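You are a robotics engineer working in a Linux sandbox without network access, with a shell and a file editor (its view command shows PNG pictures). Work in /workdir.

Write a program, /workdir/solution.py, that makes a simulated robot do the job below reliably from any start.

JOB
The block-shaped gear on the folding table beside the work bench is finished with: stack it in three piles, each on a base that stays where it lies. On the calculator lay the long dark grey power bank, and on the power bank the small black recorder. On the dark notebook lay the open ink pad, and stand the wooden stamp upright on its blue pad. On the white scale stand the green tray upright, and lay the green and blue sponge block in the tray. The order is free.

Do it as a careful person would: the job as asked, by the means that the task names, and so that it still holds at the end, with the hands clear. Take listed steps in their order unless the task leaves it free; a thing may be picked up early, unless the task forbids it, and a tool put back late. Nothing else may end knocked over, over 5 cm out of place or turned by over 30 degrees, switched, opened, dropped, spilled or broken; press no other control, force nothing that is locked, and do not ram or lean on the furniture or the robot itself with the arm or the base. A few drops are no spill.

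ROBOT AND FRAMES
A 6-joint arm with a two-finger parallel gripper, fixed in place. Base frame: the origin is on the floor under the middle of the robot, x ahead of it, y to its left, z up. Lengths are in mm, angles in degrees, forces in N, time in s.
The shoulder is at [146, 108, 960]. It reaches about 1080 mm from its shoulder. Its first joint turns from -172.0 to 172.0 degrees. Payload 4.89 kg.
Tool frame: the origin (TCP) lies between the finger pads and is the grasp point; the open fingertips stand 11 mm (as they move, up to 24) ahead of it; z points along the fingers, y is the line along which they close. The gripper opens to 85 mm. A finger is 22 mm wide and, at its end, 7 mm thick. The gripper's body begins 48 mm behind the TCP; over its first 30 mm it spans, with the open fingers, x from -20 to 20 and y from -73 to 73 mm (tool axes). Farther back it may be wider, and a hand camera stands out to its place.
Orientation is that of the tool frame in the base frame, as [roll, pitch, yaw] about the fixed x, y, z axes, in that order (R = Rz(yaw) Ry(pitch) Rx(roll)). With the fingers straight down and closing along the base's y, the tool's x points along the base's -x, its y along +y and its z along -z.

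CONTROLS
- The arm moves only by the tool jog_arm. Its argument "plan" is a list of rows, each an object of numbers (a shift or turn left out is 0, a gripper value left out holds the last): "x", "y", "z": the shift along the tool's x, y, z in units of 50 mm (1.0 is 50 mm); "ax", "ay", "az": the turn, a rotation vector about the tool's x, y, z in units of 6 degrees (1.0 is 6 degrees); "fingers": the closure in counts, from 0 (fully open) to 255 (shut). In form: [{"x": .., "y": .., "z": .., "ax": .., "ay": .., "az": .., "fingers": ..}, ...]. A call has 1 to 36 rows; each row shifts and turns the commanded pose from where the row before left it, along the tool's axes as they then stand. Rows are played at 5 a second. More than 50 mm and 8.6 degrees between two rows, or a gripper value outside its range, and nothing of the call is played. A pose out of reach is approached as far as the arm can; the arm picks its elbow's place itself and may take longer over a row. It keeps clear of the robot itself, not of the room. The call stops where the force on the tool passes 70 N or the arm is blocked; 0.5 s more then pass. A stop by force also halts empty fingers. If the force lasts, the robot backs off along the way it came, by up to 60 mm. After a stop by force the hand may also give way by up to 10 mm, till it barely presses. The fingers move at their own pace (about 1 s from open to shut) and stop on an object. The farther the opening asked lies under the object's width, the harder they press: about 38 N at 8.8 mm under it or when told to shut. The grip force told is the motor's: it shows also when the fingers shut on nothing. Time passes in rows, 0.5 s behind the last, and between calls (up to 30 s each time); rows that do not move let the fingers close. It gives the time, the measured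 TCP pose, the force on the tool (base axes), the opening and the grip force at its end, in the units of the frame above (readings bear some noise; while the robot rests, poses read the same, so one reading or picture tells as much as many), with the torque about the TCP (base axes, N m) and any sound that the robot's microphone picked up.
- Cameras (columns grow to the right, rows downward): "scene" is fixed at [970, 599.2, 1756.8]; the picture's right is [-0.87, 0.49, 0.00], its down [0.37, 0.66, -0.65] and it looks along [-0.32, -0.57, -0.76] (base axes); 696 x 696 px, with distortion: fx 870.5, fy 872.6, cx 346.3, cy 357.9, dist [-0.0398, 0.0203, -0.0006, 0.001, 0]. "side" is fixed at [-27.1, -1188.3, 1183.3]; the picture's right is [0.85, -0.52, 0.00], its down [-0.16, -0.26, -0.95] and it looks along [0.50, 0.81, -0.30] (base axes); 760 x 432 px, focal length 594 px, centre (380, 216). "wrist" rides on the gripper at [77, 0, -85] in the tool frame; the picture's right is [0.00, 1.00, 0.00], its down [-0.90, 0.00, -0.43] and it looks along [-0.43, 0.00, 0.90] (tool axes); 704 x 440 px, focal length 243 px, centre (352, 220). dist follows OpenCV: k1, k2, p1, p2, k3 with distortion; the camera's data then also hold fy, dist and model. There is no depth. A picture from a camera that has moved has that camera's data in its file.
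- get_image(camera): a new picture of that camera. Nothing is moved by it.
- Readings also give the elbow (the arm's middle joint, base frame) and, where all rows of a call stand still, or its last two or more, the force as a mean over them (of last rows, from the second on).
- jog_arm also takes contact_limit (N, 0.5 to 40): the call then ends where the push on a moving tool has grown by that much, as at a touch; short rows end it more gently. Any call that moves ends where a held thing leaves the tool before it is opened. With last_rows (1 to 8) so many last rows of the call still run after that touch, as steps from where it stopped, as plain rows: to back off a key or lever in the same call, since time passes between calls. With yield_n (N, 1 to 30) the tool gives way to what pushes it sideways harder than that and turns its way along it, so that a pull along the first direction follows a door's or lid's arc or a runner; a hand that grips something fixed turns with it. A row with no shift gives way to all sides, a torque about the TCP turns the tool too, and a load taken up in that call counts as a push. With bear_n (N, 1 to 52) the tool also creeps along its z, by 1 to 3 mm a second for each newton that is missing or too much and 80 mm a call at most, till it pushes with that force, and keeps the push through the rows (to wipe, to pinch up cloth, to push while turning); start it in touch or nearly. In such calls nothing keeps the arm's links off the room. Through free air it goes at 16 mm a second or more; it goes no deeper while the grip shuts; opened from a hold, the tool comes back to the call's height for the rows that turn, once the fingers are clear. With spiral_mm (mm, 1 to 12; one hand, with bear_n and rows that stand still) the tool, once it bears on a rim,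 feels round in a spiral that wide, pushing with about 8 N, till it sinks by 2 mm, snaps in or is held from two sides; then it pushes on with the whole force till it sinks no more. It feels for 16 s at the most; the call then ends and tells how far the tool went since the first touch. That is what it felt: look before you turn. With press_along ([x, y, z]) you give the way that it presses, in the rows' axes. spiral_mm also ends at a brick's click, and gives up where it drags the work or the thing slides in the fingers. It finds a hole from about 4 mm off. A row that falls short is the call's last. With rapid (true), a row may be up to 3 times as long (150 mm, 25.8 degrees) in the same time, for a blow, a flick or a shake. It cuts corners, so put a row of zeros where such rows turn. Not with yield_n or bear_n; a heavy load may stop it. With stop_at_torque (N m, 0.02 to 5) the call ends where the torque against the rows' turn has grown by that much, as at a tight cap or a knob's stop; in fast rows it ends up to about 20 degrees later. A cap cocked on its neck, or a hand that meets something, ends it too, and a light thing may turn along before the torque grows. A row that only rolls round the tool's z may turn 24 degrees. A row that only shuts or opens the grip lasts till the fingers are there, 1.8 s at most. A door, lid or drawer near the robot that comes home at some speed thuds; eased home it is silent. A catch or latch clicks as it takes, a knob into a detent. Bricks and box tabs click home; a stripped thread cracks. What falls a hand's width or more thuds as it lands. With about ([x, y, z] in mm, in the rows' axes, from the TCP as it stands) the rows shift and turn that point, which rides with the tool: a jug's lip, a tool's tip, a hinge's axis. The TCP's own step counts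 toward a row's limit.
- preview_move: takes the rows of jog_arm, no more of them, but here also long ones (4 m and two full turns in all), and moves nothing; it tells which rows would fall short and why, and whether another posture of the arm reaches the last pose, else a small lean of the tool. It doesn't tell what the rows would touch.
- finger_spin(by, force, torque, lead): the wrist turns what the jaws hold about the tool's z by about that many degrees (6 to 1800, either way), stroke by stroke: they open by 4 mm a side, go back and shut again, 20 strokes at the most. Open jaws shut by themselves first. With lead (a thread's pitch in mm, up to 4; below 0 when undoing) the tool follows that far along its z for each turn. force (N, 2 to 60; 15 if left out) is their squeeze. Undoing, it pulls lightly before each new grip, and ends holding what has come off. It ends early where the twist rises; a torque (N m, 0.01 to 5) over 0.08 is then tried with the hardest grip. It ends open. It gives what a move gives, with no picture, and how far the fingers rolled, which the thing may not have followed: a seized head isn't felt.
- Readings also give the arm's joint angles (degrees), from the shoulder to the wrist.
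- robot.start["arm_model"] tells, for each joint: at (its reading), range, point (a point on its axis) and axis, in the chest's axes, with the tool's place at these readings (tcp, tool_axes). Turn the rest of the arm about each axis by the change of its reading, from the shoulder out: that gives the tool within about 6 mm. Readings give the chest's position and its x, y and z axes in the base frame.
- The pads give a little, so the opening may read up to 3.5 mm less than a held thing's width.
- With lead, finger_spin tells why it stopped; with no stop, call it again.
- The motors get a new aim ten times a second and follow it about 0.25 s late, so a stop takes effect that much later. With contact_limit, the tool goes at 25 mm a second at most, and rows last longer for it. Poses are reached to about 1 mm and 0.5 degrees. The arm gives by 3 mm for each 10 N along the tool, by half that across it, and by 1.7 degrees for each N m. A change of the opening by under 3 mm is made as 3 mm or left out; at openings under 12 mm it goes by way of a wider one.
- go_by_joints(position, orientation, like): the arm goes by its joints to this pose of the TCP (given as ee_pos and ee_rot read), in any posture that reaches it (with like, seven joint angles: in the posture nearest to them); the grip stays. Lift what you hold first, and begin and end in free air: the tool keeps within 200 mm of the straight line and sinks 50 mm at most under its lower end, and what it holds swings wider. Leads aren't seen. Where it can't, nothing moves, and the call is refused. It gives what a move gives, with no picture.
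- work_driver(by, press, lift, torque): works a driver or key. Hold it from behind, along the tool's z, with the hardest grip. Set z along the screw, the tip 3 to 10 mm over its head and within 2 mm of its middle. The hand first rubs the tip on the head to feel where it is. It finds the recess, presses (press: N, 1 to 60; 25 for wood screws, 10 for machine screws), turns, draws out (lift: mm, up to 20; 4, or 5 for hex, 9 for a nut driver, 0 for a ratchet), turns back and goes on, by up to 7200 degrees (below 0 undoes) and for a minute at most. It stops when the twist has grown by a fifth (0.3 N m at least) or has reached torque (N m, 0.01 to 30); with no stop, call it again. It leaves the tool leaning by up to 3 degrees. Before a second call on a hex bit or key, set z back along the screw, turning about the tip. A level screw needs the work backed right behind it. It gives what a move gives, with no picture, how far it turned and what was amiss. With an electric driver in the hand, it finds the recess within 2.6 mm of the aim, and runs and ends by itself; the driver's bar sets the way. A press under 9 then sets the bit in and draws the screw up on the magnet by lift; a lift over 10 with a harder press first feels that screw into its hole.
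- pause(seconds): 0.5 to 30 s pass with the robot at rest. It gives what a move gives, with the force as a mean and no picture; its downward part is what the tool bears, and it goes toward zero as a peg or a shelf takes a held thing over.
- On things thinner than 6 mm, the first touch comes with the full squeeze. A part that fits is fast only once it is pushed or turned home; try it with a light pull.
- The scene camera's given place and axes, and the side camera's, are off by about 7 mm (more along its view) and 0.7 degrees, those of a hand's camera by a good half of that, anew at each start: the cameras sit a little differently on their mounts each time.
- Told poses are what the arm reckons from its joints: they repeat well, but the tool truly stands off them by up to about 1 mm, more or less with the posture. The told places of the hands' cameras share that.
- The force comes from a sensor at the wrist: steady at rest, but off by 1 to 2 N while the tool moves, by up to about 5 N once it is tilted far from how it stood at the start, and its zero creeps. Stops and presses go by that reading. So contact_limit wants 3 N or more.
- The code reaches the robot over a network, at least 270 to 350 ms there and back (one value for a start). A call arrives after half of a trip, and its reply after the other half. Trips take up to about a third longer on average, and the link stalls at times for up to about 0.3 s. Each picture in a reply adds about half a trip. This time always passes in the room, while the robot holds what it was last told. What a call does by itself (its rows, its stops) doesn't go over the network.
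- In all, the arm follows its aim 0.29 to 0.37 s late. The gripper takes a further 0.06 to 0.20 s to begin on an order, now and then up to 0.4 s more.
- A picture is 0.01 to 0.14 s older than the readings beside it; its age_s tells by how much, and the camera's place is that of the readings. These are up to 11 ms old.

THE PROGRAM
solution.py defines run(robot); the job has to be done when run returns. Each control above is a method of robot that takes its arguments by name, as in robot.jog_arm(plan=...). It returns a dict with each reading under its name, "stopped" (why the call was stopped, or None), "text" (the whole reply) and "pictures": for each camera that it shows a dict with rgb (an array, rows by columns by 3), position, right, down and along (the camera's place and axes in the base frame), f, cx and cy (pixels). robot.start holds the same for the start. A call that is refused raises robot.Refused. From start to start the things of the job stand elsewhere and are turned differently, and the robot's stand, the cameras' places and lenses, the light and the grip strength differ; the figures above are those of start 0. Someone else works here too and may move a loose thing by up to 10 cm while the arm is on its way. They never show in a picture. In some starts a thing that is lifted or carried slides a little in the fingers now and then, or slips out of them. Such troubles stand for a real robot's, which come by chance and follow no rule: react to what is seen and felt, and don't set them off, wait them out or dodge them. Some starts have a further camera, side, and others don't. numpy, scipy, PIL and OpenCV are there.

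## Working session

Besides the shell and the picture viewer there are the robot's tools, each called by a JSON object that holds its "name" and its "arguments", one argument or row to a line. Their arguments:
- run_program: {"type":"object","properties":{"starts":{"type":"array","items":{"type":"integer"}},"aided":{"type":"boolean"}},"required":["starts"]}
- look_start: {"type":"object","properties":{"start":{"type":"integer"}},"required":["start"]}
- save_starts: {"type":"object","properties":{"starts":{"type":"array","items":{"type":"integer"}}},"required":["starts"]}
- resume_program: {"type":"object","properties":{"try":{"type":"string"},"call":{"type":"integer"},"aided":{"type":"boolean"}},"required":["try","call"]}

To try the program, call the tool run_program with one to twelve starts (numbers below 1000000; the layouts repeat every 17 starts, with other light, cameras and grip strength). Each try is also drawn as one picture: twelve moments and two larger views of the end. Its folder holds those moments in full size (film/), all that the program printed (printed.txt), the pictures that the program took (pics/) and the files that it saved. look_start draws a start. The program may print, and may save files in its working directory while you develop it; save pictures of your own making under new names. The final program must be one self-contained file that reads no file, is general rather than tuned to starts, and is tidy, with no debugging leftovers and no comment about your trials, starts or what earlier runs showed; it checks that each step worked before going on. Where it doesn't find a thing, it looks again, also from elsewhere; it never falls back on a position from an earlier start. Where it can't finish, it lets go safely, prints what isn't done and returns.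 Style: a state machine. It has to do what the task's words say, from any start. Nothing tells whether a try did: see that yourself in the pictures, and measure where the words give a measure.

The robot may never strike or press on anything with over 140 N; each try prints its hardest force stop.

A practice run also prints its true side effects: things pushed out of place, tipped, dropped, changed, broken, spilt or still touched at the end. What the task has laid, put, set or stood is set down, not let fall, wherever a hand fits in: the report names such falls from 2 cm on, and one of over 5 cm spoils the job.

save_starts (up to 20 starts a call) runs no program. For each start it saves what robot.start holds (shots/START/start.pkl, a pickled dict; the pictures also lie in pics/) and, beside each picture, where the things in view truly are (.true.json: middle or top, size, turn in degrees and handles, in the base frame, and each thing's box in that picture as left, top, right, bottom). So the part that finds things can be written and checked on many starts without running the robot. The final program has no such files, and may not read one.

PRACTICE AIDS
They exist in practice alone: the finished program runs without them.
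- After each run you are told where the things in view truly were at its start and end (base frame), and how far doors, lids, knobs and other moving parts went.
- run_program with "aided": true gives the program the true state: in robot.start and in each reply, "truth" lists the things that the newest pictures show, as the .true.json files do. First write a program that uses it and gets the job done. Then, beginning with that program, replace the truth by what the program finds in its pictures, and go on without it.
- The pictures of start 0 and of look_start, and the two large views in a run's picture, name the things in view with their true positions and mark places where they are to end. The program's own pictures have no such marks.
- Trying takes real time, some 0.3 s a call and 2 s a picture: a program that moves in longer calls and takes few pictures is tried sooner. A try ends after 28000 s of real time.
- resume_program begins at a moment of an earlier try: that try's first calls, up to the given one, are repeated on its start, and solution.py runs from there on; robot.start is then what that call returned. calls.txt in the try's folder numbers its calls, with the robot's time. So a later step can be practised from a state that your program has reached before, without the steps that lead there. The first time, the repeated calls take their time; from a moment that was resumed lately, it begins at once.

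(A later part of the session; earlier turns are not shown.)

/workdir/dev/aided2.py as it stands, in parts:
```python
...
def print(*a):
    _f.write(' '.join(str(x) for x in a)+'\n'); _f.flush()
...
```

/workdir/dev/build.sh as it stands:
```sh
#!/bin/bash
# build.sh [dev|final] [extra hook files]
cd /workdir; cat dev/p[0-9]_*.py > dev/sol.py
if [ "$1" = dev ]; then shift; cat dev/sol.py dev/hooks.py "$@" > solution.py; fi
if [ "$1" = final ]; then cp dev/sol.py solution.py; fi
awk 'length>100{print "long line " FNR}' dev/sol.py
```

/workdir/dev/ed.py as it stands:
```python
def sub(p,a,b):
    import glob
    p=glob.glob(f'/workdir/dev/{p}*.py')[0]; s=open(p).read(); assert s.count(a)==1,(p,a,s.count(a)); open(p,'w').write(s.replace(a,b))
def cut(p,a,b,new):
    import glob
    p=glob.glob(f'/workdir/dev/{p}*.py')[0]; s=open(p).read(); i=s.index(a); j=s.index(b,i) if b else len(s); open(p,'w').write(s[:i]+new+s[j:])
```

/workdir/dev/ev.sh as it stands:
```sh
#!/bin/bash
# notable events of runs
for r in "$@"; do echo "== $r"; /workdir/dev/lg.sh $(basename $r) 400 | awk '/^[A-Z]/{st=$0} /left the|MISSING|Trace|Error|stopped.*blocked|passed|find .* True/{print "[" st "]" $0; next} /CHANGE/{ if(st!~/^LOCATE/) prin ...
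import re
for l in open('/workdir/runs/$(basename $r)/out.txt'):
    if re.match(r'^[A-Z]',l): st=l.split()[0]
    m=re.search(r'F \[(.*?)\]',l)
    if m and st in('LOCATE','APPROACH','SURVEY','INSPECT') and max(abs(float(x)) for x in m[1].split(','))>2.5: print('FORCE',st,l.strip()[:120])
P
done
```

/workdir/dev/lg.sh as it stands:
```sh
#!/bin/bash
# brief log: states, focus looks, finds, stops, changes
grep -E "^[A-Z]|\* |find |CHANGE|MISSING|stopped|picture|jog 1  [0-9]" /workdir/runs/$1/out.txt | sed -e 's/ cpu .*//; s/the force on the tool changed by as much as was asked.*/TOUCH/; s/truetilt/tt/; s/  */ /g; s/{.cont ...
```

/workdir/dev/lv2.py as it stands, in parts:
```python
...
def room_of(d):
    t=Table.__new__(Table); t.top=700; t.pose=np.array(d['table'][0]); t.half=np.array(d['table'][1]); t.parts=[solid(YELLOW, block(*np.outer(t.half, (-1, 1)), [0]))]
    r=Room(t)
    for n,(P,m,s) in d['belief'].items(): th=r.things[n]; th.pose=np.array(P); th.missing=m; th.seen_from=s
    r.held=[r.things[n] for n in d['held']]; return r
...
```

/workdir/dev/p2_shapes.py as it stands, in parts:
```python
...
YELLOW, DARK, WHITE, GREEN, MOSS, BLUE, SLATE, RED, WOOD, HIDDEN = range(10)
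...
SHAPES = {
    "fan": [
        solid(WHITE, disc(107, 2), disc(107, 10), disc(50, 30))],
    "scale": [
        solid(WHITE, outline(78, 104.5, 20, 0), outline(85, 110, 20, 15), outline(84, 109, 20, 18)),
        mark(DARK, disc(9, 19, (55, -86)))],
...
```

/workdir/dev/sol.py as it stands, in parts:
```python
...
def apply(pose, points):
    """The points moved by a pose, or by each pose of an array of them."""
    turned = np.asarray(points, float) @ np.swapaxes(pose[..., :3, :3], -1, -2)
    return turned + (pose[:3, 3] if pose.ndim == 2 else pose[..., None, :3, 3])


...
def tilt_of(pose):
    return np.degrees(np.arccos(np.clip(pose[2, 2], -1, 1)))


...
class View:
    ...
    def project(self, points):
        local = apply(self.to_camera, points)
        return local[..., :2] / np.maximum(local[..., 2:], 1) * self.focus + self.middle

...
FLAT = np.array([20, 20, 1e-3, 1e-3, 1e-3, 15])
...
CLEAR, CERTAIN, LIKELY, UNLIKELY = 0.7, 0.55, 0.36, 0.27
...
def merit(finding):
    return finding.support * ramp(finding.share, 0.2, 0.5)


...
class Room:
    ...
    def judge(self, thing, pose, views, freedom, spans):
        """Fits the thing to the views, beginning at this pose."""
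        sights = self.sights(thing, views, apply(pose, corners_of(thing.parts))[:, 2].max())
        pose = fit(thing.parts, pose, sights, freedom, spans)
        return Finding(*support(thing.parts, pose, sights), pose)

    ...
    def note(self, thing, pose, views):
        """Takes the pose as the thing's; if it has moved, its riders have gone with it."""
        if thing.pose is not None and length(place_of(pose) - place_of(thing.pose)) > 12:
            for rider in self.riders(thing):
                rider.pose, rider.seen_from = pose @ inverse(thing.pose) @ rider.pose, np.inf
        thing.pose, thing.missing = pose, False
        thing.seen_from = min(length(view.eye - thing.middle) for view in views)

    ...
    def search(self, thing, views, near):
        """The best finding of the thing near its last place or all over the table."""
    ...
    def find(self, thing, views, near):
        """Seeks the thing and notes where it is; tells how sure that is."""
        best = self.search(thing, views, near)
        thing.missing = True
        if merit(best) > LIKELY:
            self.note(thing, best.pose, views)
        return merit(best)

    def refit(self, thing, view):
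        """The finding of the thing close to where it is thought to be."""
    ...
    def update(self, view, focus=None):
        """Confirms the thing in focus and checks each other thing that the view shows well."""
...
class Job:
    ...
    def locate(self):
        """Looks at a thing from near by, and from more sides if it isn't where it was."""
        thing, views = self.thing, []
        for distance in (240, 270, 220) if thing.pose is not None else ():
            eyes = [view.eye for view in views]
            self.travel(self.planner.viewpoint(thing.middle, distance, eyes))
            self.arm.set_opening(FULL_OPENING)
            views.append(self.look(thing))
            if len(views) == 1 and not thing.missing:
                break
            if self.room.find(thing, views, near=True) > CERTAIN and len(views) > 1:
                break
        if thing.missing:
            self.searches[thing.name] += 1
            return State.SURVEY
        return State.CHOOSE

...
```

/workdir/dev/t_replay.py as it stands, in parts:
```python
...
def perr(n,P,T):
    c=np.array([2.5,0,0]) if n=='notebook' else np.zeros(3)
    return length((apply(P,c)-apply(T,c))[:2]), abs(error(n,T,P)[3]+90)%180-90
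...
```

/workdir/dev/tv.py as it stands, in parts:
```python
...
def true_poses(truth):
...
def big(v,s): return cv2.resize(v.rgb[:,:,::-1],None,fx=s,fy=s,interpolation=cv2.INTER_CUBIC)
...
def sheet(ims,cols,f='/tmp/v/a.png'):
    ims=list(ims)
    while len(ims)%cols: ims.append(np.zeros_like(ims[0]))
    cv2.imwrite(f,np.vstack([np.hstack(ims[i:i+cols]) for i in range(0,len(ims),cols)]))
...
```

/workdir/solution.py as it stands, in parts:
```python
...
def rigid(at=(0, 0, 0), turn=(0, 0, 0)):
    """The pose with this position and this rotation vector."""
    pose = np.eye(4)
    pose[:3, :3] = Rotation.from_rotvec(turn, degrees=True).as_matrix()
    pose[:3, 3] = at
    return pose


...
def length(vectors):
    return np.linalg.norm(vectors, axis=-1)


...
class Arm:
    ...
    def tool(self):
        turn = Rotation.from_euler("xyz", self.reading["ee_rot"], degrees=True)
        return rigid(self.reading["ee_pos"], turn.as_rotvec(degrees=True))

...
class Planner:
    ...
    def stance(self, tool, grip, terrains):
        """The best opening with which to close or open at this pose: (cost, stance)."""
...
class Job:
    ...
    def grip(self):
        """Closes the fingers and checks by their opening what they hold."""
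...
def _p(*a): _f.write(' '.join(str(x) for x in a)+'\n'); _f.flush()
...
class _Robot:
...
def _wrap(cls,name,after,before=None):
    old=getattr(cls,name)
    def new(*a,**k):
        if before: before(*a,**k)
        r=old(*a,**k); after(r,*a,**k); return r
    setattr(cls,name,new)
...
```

View /tmp/v/a.png

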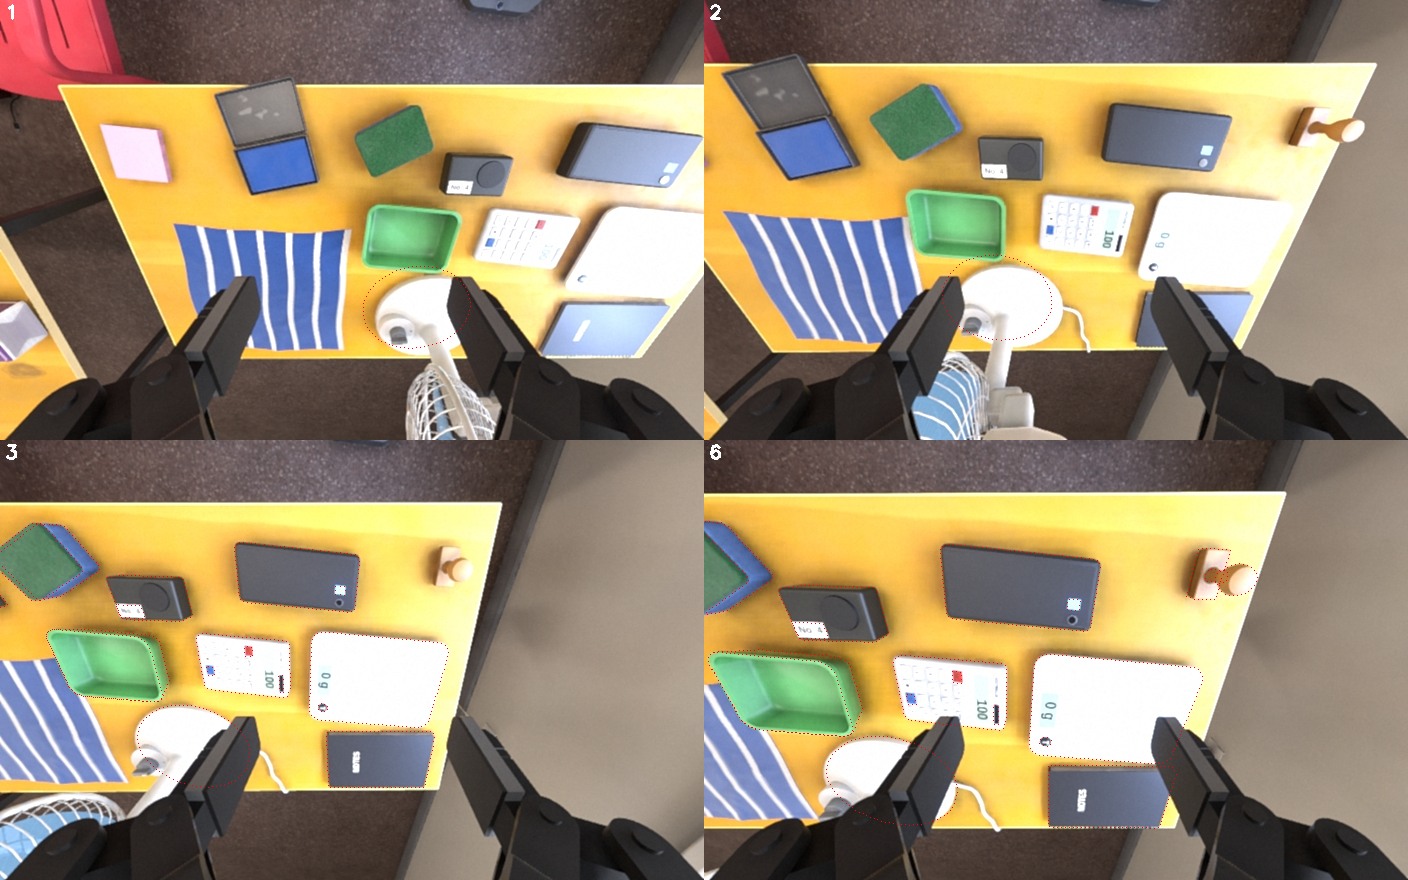

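```bash
cd /workdir/dev; cat > t_survey.py <<'E'
"""t_survey.py thing : global search on the first survey of every run"""
from t_replay import *
from multiprocessing import Pool
os.chdir('/workdir')
def one(a):
    run,n=a; R=rec(run); k=next(i for i,d in enumerate(R) if 'tray' in d['belief']); d=R[k]; r=room_of(d); th=r.things[n]; th.pose=None; th.missing=True
    views=[vw(e,d['mount']) for e in R[:k]]; T={}
    for e in R[:k]: T.update(true_poses(e['truth']))
    f=r.search(th,views,False); t=r.judge(th,T[n][0],views,FLAT,(3,2,1))
    return f"{run[9:]}:{merit(f):.2f}"+(f"(e{perr(n,f.pose,T[n][0])[0]:.0f} y{perr(n,f.pose,T[n][0])[1]:.0f} tilt{tilt_of(f.pose):.0f} true {merit(t):.2f})" if perr(n,f.pose,T[n][0])[0]>5 or abs(perr(n,f.pose,T[n][0])[1])>10 or tilt_of(f.pose)>10 else '')
if __name__=='__main__':
    runs=[r for r in sorted(os.listdir('runs')) if r>='006' and os.path.exists(f'runs/{r}/log.jsonl') and json.loads(open(f'runs/{r}/log.jsonl').readline())['truth']]
    with Pool(2) as p:
        for n in sys.argv[1:]: n=[x for x in SHAPES if x.startswith(n)][0]; print(n,' '.join(p.map(one,[(r,n) for r in runs])))
E
python t_survey.py stamp; cat > /tmp/x.py <<'E'
import sys; sys.path.insert(0,'/workdir/dev')
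from t_replay import *
os.chdir('/workdir'); ims=[]
for run,k in [('010_start25',3),('010_start25',6),('008_start11',3),('010_start27',4)]:
    R=rec(run); d=R[k-1]; v=vw(d,R[-1]['mount']); T=true_poses(d['truth'])['stamp'][0]; c=tuple(map(float,v.project(apply(T,[(0,0,30)]))[0]))
    a=cv2.getRectSubPix(big(v,1),(110,80),c); b=cv2.getRectSubPix(cv2.cvtColor((v.colours[WOOD]*255).astype(np.uint8),cv2.COLOR_GRAY2BGR),(110,80),c)
    ims.append(cv2.resize(np.vstack([a,b]),None,fx=3,fy=3,interpolation=cv2.INTER_NEAREST))
sheet(ims,4)
E
python /tmp/x.py
```

```text
stamp 0:0.55 10:0.48 15:0.50 2:0.53 3:0.52 11:0.40 14:0.57 4:0.47 5:0.47 7:0.54 8:0.51 1:0.48 12:0.44 13:0.54 16:0.42 28:0.48 6:0.47 9:0.52 17:0.53 18:0.54 19:0.52 20:0.56 21:0.42 22:0.49 23:0.46 24:0.56 25:0.41 26:0.50 27:0.41 29:0.51
```

View /tmp/v/a.png

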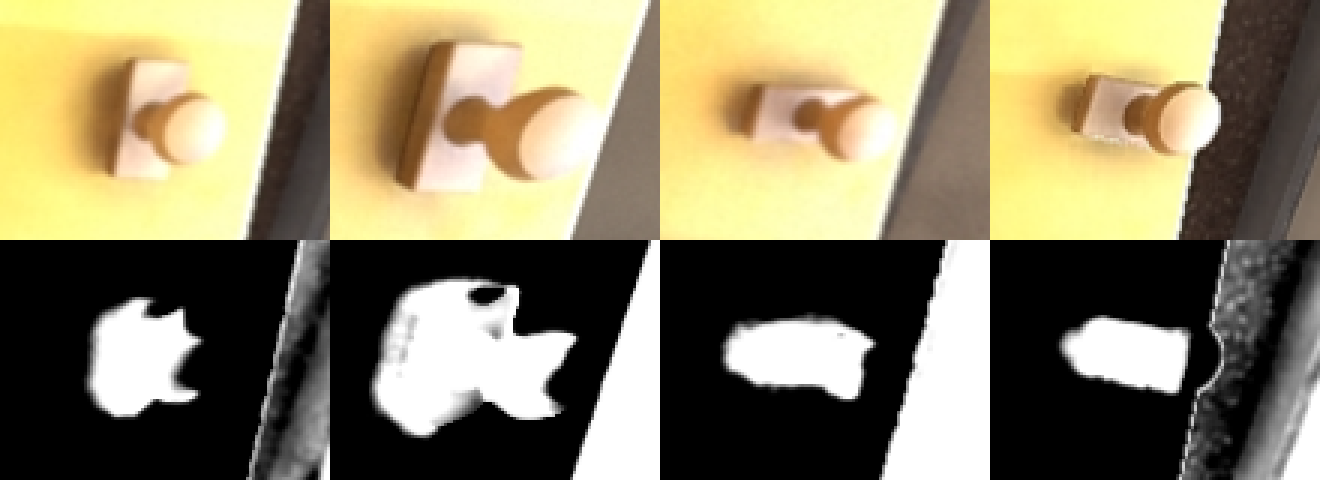

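```bash
cd /workdir/dev; python - <<'E'
from ed import *
sub('p4','''        """Seeks the thing and notes where it is; tells how sure that is."""''','''        """Seeks the thing and notes where it is, or may be; tells how sure that is."""''')
sub('p4','''            self.note(thing, best.pose, views)
        return merit(best)''','''            self.note(thing, best.pose, views)
        elif thing.pose is None or not near and merit(best) > UNLIKELY:
            thing.pose = best.pose
        return merit(best)''')
sub('p7','for distance in (240, 270, 220) if thing.pose is not None else ():','for distance in (240, 270, 220):')
E
cd ..; bash dev/build.sh dev
```

```text
(no output)
```

{"name": "run_program", "arguments": {
  "starts": [17,18,26],
  "aided": true
}}

```text
start 17: the program ran to its end; ended at 328 s after 164 calls; force stops 0; side effects: none; picture: runs/011_start17/film.png
truly, at the start (base frame, mm): power bank middle [540.0, -10.0, 714.0], turned 0.0 degrees; calculator middle [690.0, -100.0, 710.0], turned 0.0 degrees; small recorder middle [549.0, -155.0, 715.0], turned 0.0 degrees; ink pad middle [585.0, -530.0, 708.0], turned 66.0 degrees; notebook middle [900.0, 100.0, 706.0], turned -90.0 degrees; rubber stamp middle [546.0, 172.0, 734.0], turned -17.0 degrees; ink pad top [618.0, -545.0, 714.0], turned 66.0 degrees; green parts tray middle [700.0, -300.0, 717.0], turned -90.0 degrees; kitchen scale pan top [700.0, 138.0, 718.0], turned 0.0 degrees; sponge middle [570.0, -368.0, 716.0]; pass tray top [700.0, -300.0, 704.0], turned -90.0 degrees; power bank key middle [565.0, 49.0, 728.0], slid to -0.0 (shut 0.0, open 2.0); kitchen scale middle [700.0, 120.0, 709.0], turned 0.0 degrees; kitchen scale tare button middle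 [755.0, 34.0, 719.0], slid to -0.0 (shut 0.0, open 2.0)
truly, at the end (base frame, mm): power bank middle [691.0, -102.0, 730.0], turned 0.0 degrees; calculator middle [690.0, -100.0, 710.0], turned 0.0 degrees; small recorder middle [692.0, -117.0, 758.0], turned -1.0 degrees; ink pad middle [902.0, 95.0, 721.0], turned 180.0 degrees; notebook middle [900.0, 100.0, 706.0], turned -90.0 degrees; rubber stamp middle [902.0, 133.0, 761.0], turned 2.0 degrees; ink pad top [902.0, 131.0, 727.0], turned 180.0 degrees; green parts tray middle [699.0, 138.0, 735.0], turned -90.0 degrees; kitchen scale pan top [700.0, 138.0, 718.0], turned 0.0 degrees; sponge middle [699.0, 139.0, 738.0]; pass tray top [699.0, 138.0, 722.0], turned -90.0 degrees; power bank key middle [716.0, -44.0, 748.0], slid to -0.0 (shut 0.0, open 2.0); desk fan vanes middle [896.0, -256.0, 965.0], turned to -0.0 degrees (shut 0.0, open 180.0); desk fan middle [889.0, -215.0, 899.0], turned 10.0 degrees; kitchen scale tare button middle [755.0, 34.0, 719.0], slid to -0.0 (shut 0.0, open 2.0); desk fan speed dial middle [901.0, -284.0, 747.0], turned to 0.0 degrees (shut 0.0, open 120.0)
truly, parts that move: power bank key slides from 0 (shut) to 2 (open) mm: -0 at the start, -0 to -0 on the way, -0 at the end; kitchen scale tare button slides from 0 (shut) to 2 (open) mm: -0 at the start, -0 to -0 on the way, -0 at the end; desk fan vanes turns from 0 (shut) to 180 (open) degrees: -0 at the start, -0 to -0 on the way, -0 at the end; desk fan speed dial turns from 0 (shut) to 120 (open) degrees: 0 at the start, 0 to 0 on the way, 0 at the end
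All three piles are stacked.
END {'power bank': 1, 'recorder': 3, 'sponge': 1, 'ink pad': 1, 'stamp': 1, 'tray': 1} {} [164, 46]

start 18: the program ran to its end; ended at 297 s after 145 calls; force stops 0; side effects: none; picture: runs/011_start18/film.png
truly, at the start (base frame, mm): power bank middle [590.0, 40.0, 714.0], turned 0.0 degrees; calculator middle [740.0, -50.0, 710.0], turned 0.0 degrees; small recorder middle [624.0, -123.0, 715.0], turned 134.0 degrees; ink pad middle [658.0, -415.0, 708.0], turned 94.0 degrees; notebook middle [932.0, 122.0, 706.0], turned 180.0 degrees; rubber stamp middle [523.0, 185.0, 734.0], turned 171.0 degrees; ink pad top [694.0, -412.0, 714.0], turned 94.0 degrees; green parts tray middle [750.0, -250.0, 717.0], turned -90.0 degrees; kitchen scale pan top [750.0, 188.0, 718.0], turned 0.0 degrees; sponge middle [589.0, -241.0, 716.0]; pass tray top [750.0, -250.0, 704.0], turned -90.0 degrees; power bank key middle [615.0, 99.0, 728.0], slid to -0.0 (shut 0.0, open 2.0); kitchen scale middle [750.0, 170.0, 709.0], turned 0.0 degrees; kitchen scale tare button middle [805.0, 84.0, 719.0], slid to -0.0 (shut 0.0, open 2.0)
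truly, at the end (base frame, mm): power bank middle [740.0, -51.0, 730.0], turned 0.0 degrees; calculator middle [740.0, -50.0, 710.0], turned 0.0 degrees; small recorder middle [740.0, -65.0, 758.0], turned -180.0 degrees; ink pad middle [916.0, 135.0, 721.0], turned 180.0 degrees; notebook middle [932.0, 122.0, 706.0], turned 180.0 degrees; rubber stamp middle [917.0, 170.0, 761.0], turned -180.0 degrees; ink pad top [916.0, 171.0, 727.0], turned 180.0 degrees; green parts tray middle [752.0, 188.0, 735.0], turned -90.0 degrees; kitchen scale pan top [750.0, 188.0, 718.0], turned 0.0 degrees; sponge middle [752.0, 189.0, 738.0]; pass tray top [752.0, 188.0, 722.0], turned -90.0 degrees; power bank key middle [765.0, 7.0, 748.0], slid to -0.0 (shut 0.0, open 2.0); desk fan vanes middle [946.0, -206.0, 965.0], turned to -0.0 degrees (shut 0.0, open 180.0); desk fan middle [939.0, -165.0, 899.0], turned 10.0 degrees; kitchen scale tare button middle [805.0, 84.0, 719.0], slid to -0.0 (shut 0.0, open 2.0); kitchen scale middle [750.0, 170.0, 709.0], turned 0.0 degrees
truly, parts that move: power bank key slides from 0 (shut) to 2 (open) mm: -0 at the start, -0 to -0 on the way, -0 at the end; kitchen scale tare button slides from 0 (shut) to 2 (open) mm: -0 at the start, -0 to -0 on the way, -0 at the end; desk fan vanes turns from 0 (shut) to 180 (open) degrees: -0 at the start, -0 to -0 on the way, -0 at the end; desk fan speed dial turns from 0 (shut) to 120 (open) degrees: 0 at the start, 0 to 0 on the way, 0 at the end
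All three piles are stacked.
END {'power bank': 1, 'recorder': 1, 'sponge': 1, 'ink pad': 2, 'stamp': 1, 'tray': 1} {} [145, 40]

start 26: the program ran to its end; ended at 287 s after 137 calls; force stops 0; side effects: none; picture: runs/011_start26/film.png
truly, at the start (base frame, mm): power bank middle [540.0, -60.0, 714.0], turned 0.0 degrees; calculator middle [690.0, -150.0, 710.0], turned 0.0 degrees; small recorder middle [540.0, -210.0, 715.0], turned 141.0 degrees; ink pad middle [589.0, -572.0, 708.0], turned 58.0 degrees; notebook middle [900.0, 50.0, 706.0], turned -90.0 degrees; rubber stamp middle [479.0, 150.0, 734.0], turned -78.0 degrees; ink pad top [620.0, -591.0, 714.0], turned 58.0 degrees; green parts tray middle [700.0, -350.0, 717.0], turned -90.0 degrees; kitchen scale pan top [700.0, 88.0, 718.0], turned 0.0 degrees; sponge middle [550.0, -328.0, 716.0]; pass tray top [700.0, -350.0, 704.0], turned -90.0 degrees; folding table middle [749.0, -301.0, 350.0], turned -84.0 degrees; power bank key middle [565.0, -1.0, 728.0], slid to -0.0 (shut 0.0, open 2.0)
truly, at the end (base frame, mm): power bank middle [690.0, -150.0, 730.0], turned 0.0 degrees; calculator middle [690.0, -150.0, 710.0], turned 0.0 degrees; small recorder middle [689.0, -164.0, 758.0], turned 180.0 degrees; ink pad middle [900.0, 44.0, 721.0], turned -180.0 degrees; notebook middle [900.0, 50.0, 706.0], turned -90.0 degrees; rubber stamp middle [901.0, 79.0, 761.0], turned 2.0 degrees; ink pad top [900.0, 80.0, 727.0], turned -180.0 degrees; green parts tray middle [701.0, 87.0, 735.0], turned -90.0 degrees; kitchen scale pan top [700.0, 88.0, 718.0], turned 0.0 degrees; sponge middle [701.0, 87.0, 738.0]; pass tray top [701.0, 87.0, 722.0], turned -90.0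 degrees; power bank key middle [715.0, -92.0, 748.0], slid to -0.0 (shut 0.0, open 2.0); desk fan vanes middle [896.0, -306.0, 965.0], turned to -0.0 degrees (shut 0.0, open 180.0); desk fan middle [889.0, -265.0, 899.0], turned 10.0 degrees; kitchen scale tare button middle [755.0, -16.0, 719.0], slid to -0.0 (shut 0.0, open 2.0); desk fan speed dial middle [901.0, -334.0, 747.0], turned to 0.0 degrees (shut 0.0, open 120.0)
truly, parts that move: power bank key slides from 0 (shut) to 2 (open) mm: -0 at the start, -0 to -0 on the way, -0 at the end; desk fan vanes turns from 0 (shut) to 180 (open) degrees: -0 at the start, -0 to -0 on the way, -0 at the end; desk fan speed dial turns from 0 (shut) to 120 (open) degrees: 0 at the start, 0 to 0 on the way, 0 at the end; kitchen scale tare button slides from 0 (shut) to 2 (open) mm: -0 at the start, -0 to -0 on the way, -0 at the end
All three piles are stacked.
END {'power bank': 1, 'recorder': 1, 'sponge': 1, 'ink pad': 1, 'stamp': 1, 'tray': 1} {} [137, 40]
```

```bash
cd /workdir; dev/ev.sh runs/011_start{17,18} | grep -v "^SURVEY None\|^END" | sed 's/; the commanded.*//'; cat dev/build.sh; cat > dev/drop.py <<'E'

# practice only: lets go of things in mid-carry
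import random as _random
_DROPS=dict(_DROPS_)
_rng=_random.Random()
_jog=_Robot.jog_arm; _state=[None,None]
_wrap(Job,'carry',lambda *a:_state.__setitem__(0,None),lambda j:_state.__setitem__(0,_rng.uniform(*_DROPS[j.thing.name].pop()) if _DROPS.get(j.thing.name) and j.step else None) or _state.__setitem__(1,j.arm.tool[:2,3].copy()))
def _dropjog(s,plan,**k):
    if _state[0] is None or k or 'fingers' in plan[0]: return _jog(s,plan,**k)
    j=_J[0]; T=j.arm.tool; goal=j.stance.tool[:2,3]; whole=length(goal-_state[1])
    for i,row in enumerate(plan):
        T=T@rigid([50*row[a] for a in 'xyz'],[6*row[a] for a in('ax','ay','az')])
        if length(T[:2,3]-goal)<(1-_state[0])*whole:
            w=j.hold.grip.width+(22 if j.thing.name=='sponge' else 6); c=max(0,round(255*(1-w/85.1)))
            plan=[dict(r) for r in plan[:i+3]]; plan[max(i-1,0)]['fingers']=c; _p('    DROP',j.thing.name,round(_state[0],2)); _state[0]=None
            r=dict(_jog(s,plan)); 
            if r['grasp_force']>1.5: r=dict(_jog(s,[{'fingers':c}]))
            r['stopped']='the held thing left the tool'; return r
    return _jog(s,plan,**k)
_Robot.jog_arm=_dropjog
E
mk(){ echo "_DROPS_=$1" > /tmp/dropcfg.py; bash dev/build.sh dev /tmp/dropcfg.py dev/drop.py; }; mk "{'stamp':[(0.75,0.97),(0.1,0.9)]}"; tail -25 solution.py | head -5
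```

```text
== runs/011_start17
[REACH recorder power bank] CHANGE small recorder [549, -155, 715] -> [563, -247, 715] 0
[LOCATE recorder power bank] find recorder True 1 0.76 at [563, -247, 700] tilt 0 err [0.4, 0.3, -0] yaw -0.2 tt 0
[LOCATE recorder power bank] find recorder True 2 0.71 at [563, -247, 700] tilt 0 err [0.1, 0.4, -0] yaw -0.2 tt 0
[LOCATE recorder power bank] find recorder True 1 0.77 at [563, -246, 700] tilt 0 err [0.1, 0.6, -0] yaw -0.2 tt 0
[LOCATE recorder power bank] find recorder True 2 0.74 at [563, -246, 700] tilt 0 err [-0, 0.6, -0] yaw -0.4 tt 0
== runs/011_start18
[CARRY ink pad notebook] #73 jog 35 [627.6, -333, 744.5] [180, 0.3, 107.8] F [0.2, -0.3, -0.1] w 62.0 0.1 t 153.0 stopped in row 5: the held thing left the tool
[LOCATE ink pad notebook] find ink pad True 1 0.80 at [621, -400, 700] tilt 0 err [-0, 1.3, 0.5] yaw -0.2 tt 0
[LOCATE ink pad notebook] find ink pad True 2 0.77 at [620, -400, 700] tilt 0 err [-0.5, 0.9, 0.5] yaw -0.0 tt 0
#!/bin/bash
# build.sh [dev|final] [extra hook files]
cd /workdir; cat dev/p[0-9]_*.py > dev/sol.py
if [ "$1" = dev ]; then shift; cat dev/sol.py dev/hooks.py "$@" > solution.py; fi
if [ "$1" = final ]; then cp dev/sol.py solution.py; fi
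awk 'length>100{print "long line " FNR}' dev/sol.py
    j=_J[0]; _p('END',dict(j.attempts),dict(j.searches),_N,f'cpu {_time.process_time():.0f}'); print('END',dict(j.attempts),dict(j.searches),_N)
    for st in STEPS:
        a,b=j.things_of(st)
        if a.pose is not None and b.pose is not None: o=inverse(b.pose@st.seat)@a.pose; _p('  ',st.thing,j.is_done(st),f'slack {slack(st,o):.1f} tilt {tilt_of(o):.1f} dz {o[2,3]:.1f}',_err(a))
_DROPS_={'stamp':[(0.75,0.97),(0.1,0.9)]}
```

```bash
cd /workdir; awk '/^APPROACH recorder/{p=1} p' runs/011_start17/out.txt | head -52 | sed -e 's/the force on the tool changed by as much as was asked.*/TOUCH/; s/  */ /g' | cut -c1-150
```

```text
APPROACH recorder power bank cpu 11
 taking recorder ([0.0, 15.0, 26.1], [549.8, -139.2, 726.1, -89.5, -0.0, -0.0], 76)
 #27 jog 3 [549.8, -137.7, 806.9] [179.6, -0.3, 90.2] F [0.4, 0.1, 0.0] w 85.1 0.1 t 60.1 
 #28 jog 4 {'contact_limit': 8} [550.2, -139.7, 759.3] [-179.8, 0.0, 90.7] F [0.0, 0.4, 0.5] w 85.1 0.1 t 63.0 
 #29 picture 10
 * recorder 0.75/1.00 at [549.0, -155.0, 700.0] tilt 0 err [0.0, 0.2, -0.0] yaw 0.3 truetilt 0 from 161
 taking recorder ([0.0, 15.0, 26.1], [548.9, -139.8, 726.1, -89.7, 0.0, -0.0], 76)
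 #30 jog 1 27 [550.2, -139.7, 759.4] [-179.8, 0.0, 90.7] F [0.1, 0.3, 0.4] w 76.5 0.0 t 65.0 
 #31 jog 1 [548.9, -139.7, 759.0] [-179.8, 0.0, 90.2] F [0.0, 0.3, -0.1] w 76.5 0.0 t 66.1 
REACH recorder power bank cpu 11
 #32 jog 10 {'contact_limit': 6} [548.8, -139.6, 726.3] [-179.8, 0.0, 90.2] F [-0.1, 0.3, 0.3] w 76.5 0.0 t 69.0 
 CHANGE small recorder [549.0, -155.0, 715.0] -> [563.0, -247.0, 715.0] 0
 #33 picture 11
 * recorder 0.09/0.98 0.69/0.36 at [563.0, -246.0, 700.0] tilt 0 err [-0.0, 0.5, -0.0] yaw -0.4 truetilt 0 from 211
RELEASE recorder power bank cpu 12
 #34 jog 4 [548.6, -139.4, 759.3] [-179.8, 0.0, 90.2] F [0.1, 0.2, -0.3] w 76.5 0.1 t 72.3 
LOCATE recorder power bank cpu 12
 #35 jog 3 [548.3, -139.5, 809.7] [-179.8, 0.0, 90.2] F [0.0, 0.1, -0.3] w 76.5 0.1 t 73.9 
 #36 jog 4 [554.5, -275.4, 865.5] [179.9, -0.1, 75.4] F [-0.4, 0.4, -0.3] w 76.5 0.1 t 75.7 
 #37 jog 1 0 [555.4, -275.5, 865.6] [179.9, 0.0, 75.5] F [-0.4, 0.3, -0.5] w 85.1 0.1 t 77.0 
 #38 picture 12
 tray 0.54/1.00 0.79/1.00 at [699.0, -299.0, 700.0] tilt 0 err [-0.9, 1.0, 0.5] yaw -0.4 truetilt 0 from 285
 sponge 0.58/1.00 0.76/1.00 at [570.0, -366.0, 700.0] tilt 0 err [0.5, 1.5, -0.5] yaw nan truetilt None from 290
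 find recorder True 1 0.76 at [563.0, -247.0, 700.0] tilt 0 err [0.4, 0.3, -0.0] yaw -0.2 truetilt 0
 #39 jog 13 [574.9, -298.0, 888.9] [165.1, 0.1, 164.8] F [-0.4, 0.1, -0.1] w 85.1 0.1 t 81.5 
 #40 picture 13
 * recorder 0.68/1.00 0.69/1.00 at [562.0, -247.0, 700.0] tilt 0 err [-1.0, 0.3, -0.0] yaw -0.2 truetilt 0 from 271
 tray 0.61/1.00 0.66/1.00 at [699.0, -299.0, 700.0] tilt 0 err [-0.9, 1.0, 0.5] yaw -0.4 truetilt 0 from 285
 sponge 0.57/1.00 0.73/1.00 at [568.0, -367.0, 700.0] tilt 0 err [-1.7, 1.1, -0.5] yaw nan truetilt None from 275
 ink pad 0.58/0.97 0.70/0.99 at [583.0, -528.0, 700.0] tilt 0 err [-1.7, 2.3, 0.5] yaw 0.5 truetilt 0 from 359
 find recorder True 2 0.71 at [563.0, -247.0, 700.0] tilt 0 err [0.1, 0.4, -0.0] yaw -0.2 truetilt 0
APPROACH recorder power bank cpu 14
 taking recorder ([0.0, 15.0, 26.1], [562.9, -231.6, 726.1, -89.2, 0.0, 0.0], 76)
 #41 jog 11 [562.4, -231.4, 806.1] [179.7, -0.1, 90.7] F [-0.2, 0.1, -0.2] w 85.1 0.1 t 85.9 
 #42 jog 4 {'contact_limit': 8} [562.4, -231.8, 759.2] [-179.8, 0.1, 90.8] F [0.2, 0.5, 0.0] w 85.1 0.1 t 88.8 
 #43 picture 14
 * recorder 0.73/1.00 at [563.0, -247.0, 700.0] tilt 0 err [-0.0, -0.1, -0.0] yaw -0.2 truetilt 0 from 161
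 taking recorder ([0.0, 15.0, 26.1], [562.8, -232.1, 726.1, -89.2, 0.0, 0.0], 76)
 #44 jog 1 27 [562.4, -231.7, 759.4] [-179.8, 0.2, 90.8] F [0.0, 0.5, 0.3] w 76.5 0.1 t 90.7 
 #45 jog 1 [563.1, -232.5, 759.5] [179.8, -0.2, 90.8] F [0.0, 0.5, 0.1] w 76.5 0.1 t 91.9 
REACH recorder power bank cpu 14
 #46 jog 10 {'contact_limit': 6} [563.1, -232.1, 726.9] [-179.8, 0.2, 90.8] F [0.2, 0.3, 0.4] w 76.5 0.1 t 94.8 
 #47 picture 15
 * recorder 0.66/1.00 0.66/1.00 at [563.0, -247.0, 700.0] tilt 0 err [0.0, -0.0, -0.0] yaw -0.5 truetilt 0 from 136
GRIP recorder power bank cpu 14
 #48 jog 1 105 [563.0, -232.0, 727.0] [-179.7, 0.1, 90.8] F [0.3, 0.3, 0.5] w 60.0 31.5 t 97.0 
CARRY recorder power bank cpu 14
 #49 jog 3 [562.7, -232.0, 753.0] [-179.8, 0.2, 90.8] F [-0.2, -0.1, -0.3] w 59.5 0.8 t 98.8 
RELEASE recorder power bank cpu 14
 #50 jog 1 27 [562.7, -231.9, 752.9] [-179.8, 0.2, 90.8] F [-0.3, -0.1, -0.6] w 76.5 0.1 t 100.3 
 #51 jog 1 [563.0, -232.3, 759.5] [-179.7, 0.1, 90.8] F [-0.5, 0.2, -0.4] w 76.5 0.1 t 101.5 
LOCATE recorder power bank cpu 15
```

{"name": "run_program", "arguments": {
  "starts": [30,31,32,33],
  "aided": true
}}

```text
start 30: the program ran to its end; ended at 395 s after 180 calls; force stops 0; side effects: none; picture: runs/012_start30/film.png
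truly, at the start (base frame, mm): power bank middle [626.0, 1.0, 714.0], turned -87.0 degrees; calculator middle [790.0, -50.0, 710.0], turned 0.0 degrees; small recorder middle [650.0, -130.0, 715.0], turned -90.0 degrees; ink pad middle [729.0, -489.0, 708.0], turned -88.0 degrees; notebook middle [1000.0, 150.0, 706.0], turned -90.0 degrees; rubber stamp middle [567.0, 225.0, 734.0], turned 130.0 degrees; ink pad top [693.0, -490.0, 714.0], turned -88.0 degrees; green parts tray middle [800.0, -250.0, 717.0], turned -90.0 degrees; kitchen scale pan top [800.0, 188.0, 718.0], turned 0.0 degrees; sponge middle [635.0, -218.0, 716.0]; pass tray top [800.0, -250.0, 704.0], turned -90.0 degrees; kitchen scale middle [800.0, 170.0, 709.0], turned 0.0 degrees
truly, at the end (base frame, mm): power bank middle [790.0, -50.0, 730.0], turned -180.0 degrees; calculator middle [790.0, -50.0, 710.0], turned 0.0 degrees; small recorder middle [791.0, -38.0, 760.0], turned -180.0 degrees; ink pad middle [973.0, 162.0, 721.0], turned -90.0 degrees; notebook middle [1000.0, 150.0, 706.0], turned -90.0 degrees; rubber stamp middle [939.0, 164.0, 761.0], turned 90.0 degrees; ink pad top [937.0, 162.0, 727.0], turned -90.0 degrees; green parts tray middle [801.0, 188.0, 735.0], turned -90.0 degrees; kitchen scale pan top [800.0, 188.0, 718.0], turned 0.0 degrees; sponge middle [801.0, 190.0, 738.0]; pass tray top [801.0, 188.0, 722.0], turned -90.0 degrees; power bank key middle [765.0, -110.0, 741.0], slid to -0.0 (shut 0.0, open 2.0); desk fan vanes middle [996.0, -206.0, 965.0], turned to -0.0 degrees (shut 0.0, open 180.0); desk fan middle [989.0, -165.0, 899.0], turned 10.0 degrees; kitchen scale tare button middle [855.0, 84.0, 719.0], slid to -0.0 (shut 0.0, open 2.0); kitchen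 scale middle [800.0, 170.0, 709.0], turned 0.0 degrees
truly, parts that move: desk fan vanes turns from 0 (shut) to 180 (open) degrees: -0 at the start, -0 to -0 on the way, -0 at the end; desk fan speed dial turns from 0 (shut) to 120 (open) degrees: 0 at the start, 0 to 0 on the way, 0 at the end; power bank key slides from 0 (shut) to 2 (open) mm: -0 at the start, -0 to -0 on the way, -0 at the end; kitchen scale tare button slides from 0 (shut) to 2 (open) mm: -0 at the start, -0 to -0 on the way, -0 at the end
All three piles are stacked.
END {'power bank': 1, 'recorder': 1, 'sponge': 1, 'ink pad': 1, 'stamp': 4, 'tray': 1} {} [180, 51]

start 31: the program ran to its end; ended at 407 s after 201 calls; force stops 0; side effects: none; picture: runs/012_start31/film.png
truly, at the start (base frame, mm): power bank middle [590.0, -60.0, 714.0], turned 0.0 degrees; calculator middle [740.0, -150.0, 710.0], turned 0.0 degrees; small recorder middle [574.0, -220.0, 715.0], turned -92.0 degrees; ink pad middle [628.0, -532.0, 708.0], turned -169.0 degrees; notebook middle [950.0, 50.0, 706.0], turned -90.0 degrees; rubber stamp middle [529.0, 97.0, 734.0], turned 166.0 degrees; ink pad top [621.0, -496.0, 714.0], turned -169.0 degrees; green parts tray middle [750.0, -350.0, 717.0], turned -90.0 degrees; kitchen scale pan top [750.0, 88.0, 718.0], turned 0.0 degrees; sponge middle [589.0, -331.0, 716.0]; pass tray top [750.0, -350.0, 704.0], turned -90.0 degrees; power bank key middle [615.0, -1.0, 728.0], slid to -0.0 (shut 0.0, open 2.0)
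truly, at the end (base frame, mm): power bank middle [740.0, -152.0, 730.0], turned 0.0 degrees; calculator middle [740.0, -150.0, 710.0], turned 0.0 degrees; small recorder middle [742.0, -165.0, 758.0], turned -180.0 degrees; ink pad middle [951.0, 49.0, 721.0], turned -90.0 degrees; notebook middle [950.0, 50.0, 706.0], turned -90.0 degrees; rubber stamp middle [915.0, 49.0, 761.0], turned 94.0 degrees; ink pad top [915.0, 49.0, 727.0], turned -90.0 degrees; green parts tray middle [752.0, 88.0, 735.0], turned -90.0 degrees; kitchen scale pan top [750.0, 88.0, 718.0], turned 0.0 degrees; sponge middle [752.0, 88.0, 738.0]; pass tray top [752.0, 88.0, 722.0], turned -90.0 degrees; power bank key middle [765.0, -94.0, 748.0], slid to -0.0 (shut 0.0, open 2.0); desk fan vanes middle [946.0, -306.0, 965.0], turned to 0.0 degrees (shut 0.0, open 180.0); desk fan middle [939.0, -265.0, 899.0], turned 10.0 degrees; kitchen scale tare button middle [805.0, -16.0, 719.0], slid to -0.0 (shut 0.0, open 2.0); kitchen scale middle [750.0, 70.0, 709.0], turned 0.0 degrees
truly, parts that move: power bank key slides from 0 (shut) to 2 (open) mm: -0 at the start, -0 to -0 on the way, -0 at the end; desk fan vanes turns from 0 (shut) to 180 (open) degrees: -0 at the start, -0 to -0 on the way, 0 at the end; desk fan speed dial turns from 0 (shut) to 120 (open) degrees: 0 at the start, 0 to 0 on the way, 0 at the end; kitchen scale tare button slides from 0 (shut) to 2 (open) mm: -0 at the start, -0 to -0 on the way, -0 at the end
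All three piles are stacked.
END {'power bank': 2, 'recorder': 2, 'sponge': 1, 'ink pad': 1, 'stamp': 3, 'tray': 1} {} [201, 54]

start 32: the program ran to its end; ended at 358 s after 172 calls; force stops 0; side effects: none; picture: runs/012_start32/film.png
truly, at the start (base frame, mm): power bank middle [590.0, 40.0, 714.0], turned 0.0 degrees; calculator middle [740.0, -50.0, 710.0], turned 0.0 degrees; small recorder middle [623.0, -128.0, 715.0], turned -2.0 degrees; ink pad middle [696.0, -473.0, 708.0], turned 178.0 degrees; notebook middle [959.0, 116.0, 706.0], turned -162.0 degrees; rubber stamp middle [510.0, 255.0, 734.0], turned -159.0 degrees; ink pad top [697.0, -437.0, 714.0], turned 178.0 degrees; green parts tray middle [750.0, -250.0, 717.0], turned -90.0 degrees; kitchen scale pan top [750.0, 188.0, 718.0], turned 0.0 degrees; sponge middle [642.0, -260.0, 716.0]; pass tray top [750.0, -250.0, 704.0], turned -90.0 degrees; desk fan vanes middle [946.0, -206.0, 965.0], turned to -0.0 degrees (shut 0.0, open 180.0); desk fan middle [939.0, -165.0, 899.0], turned 10.0 degrees; folding table middle [800.0, -201.0, 350.0], turned -84.0 degrees; desk fan speed dial middle [951.0, -234.0, 747.0], turned to 0.0 degrees (shut 0.0, open 120.0)
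truly, at the end (base frame, mm): power bank middle [741.0, -52.0, 730.0], turned 0.0 degrees; calculator middle [740.0, -50.0, 710.0], turned 0.0 degrees; small recorder middle [742.0, -67.0, 758.0], turned 0.0 degrees; ink pad middle [938.0, 124.0, 721.0], turned -161.0 degrees; notebook middle [959.0, 116.0, 706.0], turned -162.0 degrees; rubber stamp middle [928.0, 158.0, 761.0], turned -162.0 degrees; ink pad top [926.0, 158.0, 727.0], turned -161.0 degrees; green parts tray middle [750.0, 189.0, 735.0], turned -90.0 degrees; kitchen scale pan top [750.0, 188.0, 718.0], turned 0.0 degrees; sponge middle [750.0, 190.0, 738.0]; pass tray top [750.0, 189.0, 722.0], turned -90.0 degrees; power bank key middle [766.0, 6.0, 748.0], slid to -0.0 (shut 0.0, open 2.0); desk fan vanes middle [946.0, -206.0, 965.0], turned to 0.0 degrees (shut 0.0, open 180.0); desk fan middle [939.0, -165.0, 899.0], turned 10.0 degrees; kitchen scale tare button middle [805.0, 84.0, 719.0], slid to -0.0 (shut 0.0, open 2.0); desk fan speed dial middle [951.0, -234.0, 747.0], turned to 0.0 degrees (shut 0.0, open 120.0)
truly, parts that move: desk fan vanes turns from 0 (shut) to 180 (open) degrees: -0 at the start, -0 to -0 on the way, 0 at the end; desk fan speed dial turns from 0 (shut) to 120 (open) degrees: 0 at the start, 0 to 0 on the way, 0 at the end; power bank key slides from 0 (shut) to 2 (open) mm: -0 at the start, -0 to -0 on the way, -0 at the end; kitchen scale tare button slides from 0 (shut) to 2 (open) mm: -0 at the start, -0 to -0 on the way, -0 at the end
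All three piles are stacked.
END {'power bank': 1, 'recorder': 1, 'sponge': 1, 'ink pad': 1, 'stamp': 3, 'tray': 1} {} [172, 47]

start 33: the program ran to its end; ended at 405 s after 201 calls; force stops 0; side effects: none; picture: runs/012_start33/film.png
truly, at the start (base frame, mm): power bank middle [566.0, -34.0, 714.0], turned -173.0 degrees; calculator middle [740.0, -100.0, 710.0], turned 0.0 degrees; small recorder middle [603.0, -194.0, 715.0], turned 24.0 degrees; ink pad middle [634.0, -533.0, 708.0], turned 63.0 degrees; notebook middle [950.0, 100.0, 706.0], turned -90.0 degrees; rubber stamp middle [587.0, 233.0, 734.0], turned 106.0 degrees; ink pad top [666.0, -550.0, 714.0], turned 63.0 degrees; green parts tray middle [750.0, -300.0, 717.0], turned -90.0 degrees; kitchen scale pan top [750.0, 138.0, 718.0], turned 0.0 degrees; sponge middle [629.0, -347.0, 716.0]; pass tray top [750.0, -300.0, 704.0], turned -90.0 degrees; power bank key middle [549.0, -96.0, 728.0], slid to -0.0 (shut 0.0, open 2.0); kitchen scale middle [750.0, 120.0, 709.0], turned 0.0 degrees; kitchen scale tare button middle [805.0, 34.0, 719.0], slid to -0.0 (shut 0.0, open 2.0)
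truly, at the end (base frame, mm): power bank middle [740.0, -101.0, 730.0], turned 180.0 degrees; calculator middle [740.0, -100.0, 710.0], turned 0.0 degrees; small recorder middle [741.0, -90.0, 760.0], turned 0.0 degrees; ink pad middle [953.0, 98.0, 721.0], turned -90.0 degrees; notebook middle [950.0, 100.0, 706.0], turned -90.0 degrees; rubber stamp middle [916.0, 100.0, 761.0], turned 91.0 degrees; ink pad top [917.0, 99.0, 727.0], turned -90.0 degrees; green parts tray middle [751.0, 140.0, 735.0], turned -90.0 degrees; kitchen scale pan top [750.0, 138.0, 718.0], turned 0.0 degrees; sponge middle [752.0, 141.0, 738.0]; pass tray top [751.0, 140.0, 722.0], turned -90.0 degrees; power bank key middle [715.0, -160.0, 741.0], slid to -0.0 (shut 0.0, open 2.0); desk fan vanes middle [946.0, -256.0, 965.0], turned to 0.0 degrees (shut 0.0, open 180.0); desk fan middle [939.0, -215.0, 899.0], turned 10.0 degrees; kitchen scale tare button middle [805.0, 34.0, 719.0], slid to -0.0 (shut 0.0, open 2.0); kitchen scale middle [750.0, 120.0, 709.0], turned 0.0 degrees
truly, parts that move: power bank key slides from 0 (shut) to 2 (open) mm: -0 at the start, -0 to -0 on the way, -0 at the end; kitchen scale tare button slides from 0 (shut) to 2 (open) mm: -0 at the start, -0 to -0 on the way, -0 at the end; desk fan vanes turns from 0 (shut) to 180 (open) degrees: -0 at the start, -0 to -0 on the way, 0 at the end; desk fan speed dial turns from 0 (shut) to 120 (open) degrees: 0 at the start, 0 to 0 on the way, 0 at the end
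All three piles are stacked.
END {'power bank': 1, 'recorder': 2, 'sponge': 1, 'ink pad': 2, 'stamp': 3, 'tray': 1} {} [201, 54]
```

```bash
cd /workdir; cat > dev/ev2.sh <<'E'
#!/bin/bash
# compact story of the troubles in runs
for r in "$@"; do echo "== $r"; python3 - $r <<'P'
import re,sys
st='';last={}
for l in open(f'/workdir/{sys.argv[1]}/out.txt'):
    s=' '.join(l.split())
    if re.match(r'^[A-Z]',l): st=' '.join(s.split(' cpu')[0].split()[:2])
    if 'picture' in s: p=s.split()[-1]
    m=re.search(r'F \[(.*?)\]',s); F=max(abs(float(x)) for x in m[1].split(',')) if m else 0
    if 'left the' in s: print(f'[{st}] slip',re.search(r'\[.*?\]',s)[0])
    elif 'DROP' in s or 'Error' in s or 'Trace' in s: print(f'[{st}]',s)
    elif 'MISSING' in s and 'find' in s: print(f'[{st}] p{p}',s[:110])
    elif 'CHANGE' in s and not st.startswith('LOCATE'): print(f'[{st}]',s.replace('.0',''))
    elif s.startswith('find') and 'True' in s and ' 1 0.' not in s: print(f'  p{p}',s.replace('.0,',',').replace('truetilt','tt')[5:])
    elif 'stopped' in s and not st.startswith('SET_DOWN'): print(f'[{st}] STOP',s[:100],s.split('stopped')[1][:50])
    elif F>2.5 and st.split()[0] in('LOCATE','APPROACH','SURVEY','INSPECT') or F>12: print(f'[{st}] FORCE',s[:110])
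    elif s.startswith('APPROACH') and 'None' in s: print(s)
    elif s.startswith('SURVEY') and 'None None' not in s: print(s)
    elif s.startswith('taking') and s.endswith('None'): print(s)
P
done
E
chmod +x dev/ev2.sh; dev/ev2.sh runs/012_start3{0,1,2,3}
```

```text
== runs/012_start30
[CARRY stamp] DROP stamp 0.41
  p30 stamp True 2 0.38 at [686, 218, 712.0] tilt 88 err [-1.1, 1, -0.6] yaw 0.1 tt 88
  p31 stamp True 3 0.36 at [686, 218, 712.0] tilt 88 err [-0.9, 0.7, -0.6] yaw 0.1 tt 88
[CARRY stamp] DROP stamp 0.9
  p36 stamp True 2 0.59 at [872, 204, 726.0] tilt 89 err [-0.4, 0.7, -5.6] yaw 0.2 tt 88
taking stamp None
taking stamp None
  p38 stamp True 2 0.67 at [872, 204, 730.0] tilt 88 err [-0.7, 1.1, -0.5] yaw -0.2 tt 88
[APPROACH stamp] CHANGE rubber stamp [843, 220, 732] -> [771, 197, 732] 88
[LOCATE stamp] FORCE #152 jog 1 [925.6, 162.9, 846.9] [-180.0, 60.0, -179.7] F [1.2, -2.4, -3.0] w 52.5 0.0 t 335.9
== runs/012_start31
[CARRY power] slip [589.8, -59.8, 746.6]
  p8 power bank True 2 0.80 at [590, -59, 700.0] tilt 0 err [-1, 0.6, -0.0] yaw 0.2 tt 0
[CARRY recorder] slip [685.7, -167.9, 783.6]
  p16 recorder True 2 0.73 at [644, -173, 707.0] tilt 9 err [-0.4, 0.2, 0.2] yaw 1.4 tt 9
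[CARRY stamp] DROP stamp 0.32
  p37 stamp True 2 0.55 at [618, 97, 700.0] tilt 0 err [-0.1, 0.8, -0.0] yaw 0.2 tt 0
  p38 stamp True 3 0.55 at [618, 96, 700.0] tilt 0 err [-0.4, 0.5, -0.0] yaw 0.1 tt 0
[CARRY stamp] DROP stamp 0.84
  p43 stamp True 2 0.70 at [840, 53, 724.0] tilt 72 err [-1.5, 0.6, -0.7] yaw -0.2 tt 73
== runs/012_start32
[CARRY stamp] DROP stamp 0.78
  p31 stamp True 2 0.61 at [831, 183, 726.0] tilt 58 err [1.4, -0.8, -2.1] yaw 1.0 tt 59
[CARRY stamp] DROP stamp 0.81
  p35 stamp True 2 0.69 at [906, 168, 726.0] tilt 0 err [0.8, -1.2, -1.0] yaw 0.9 tt 0
== runs/012_start33
[CARRY recorder] slip [703.9, -95.9, 783.6]
  p13 recorder True 2 0.75 at [640, -110, 700.0] tilt 0 err [1.5, -0.1, 0.0] yaw -0.2 tt 0
[CARRY ink] slip [581.2, 58.9, 760.7]
  p28 ink pad True 2 0.76 at [586, -10, 700.0] tilt 0 err [0.5, 1.3, 0.5] yaw -0.1 tt 0
[CARRY stamp] DROP stamp 0.42
  p38 stamp True 2 0.68 at [714, 170, 730.0] tilt 88 err [1.2, 0.2, -0.6] yaw 0.3 tt 88
[CARRY stamp] DROP stamp 0.76
  p42 stamp True 2 0.73 at [863, 124, 712.0] tilt 0 err [2.3, -1.1, -1.0] yaw 1.0 tt 0
```

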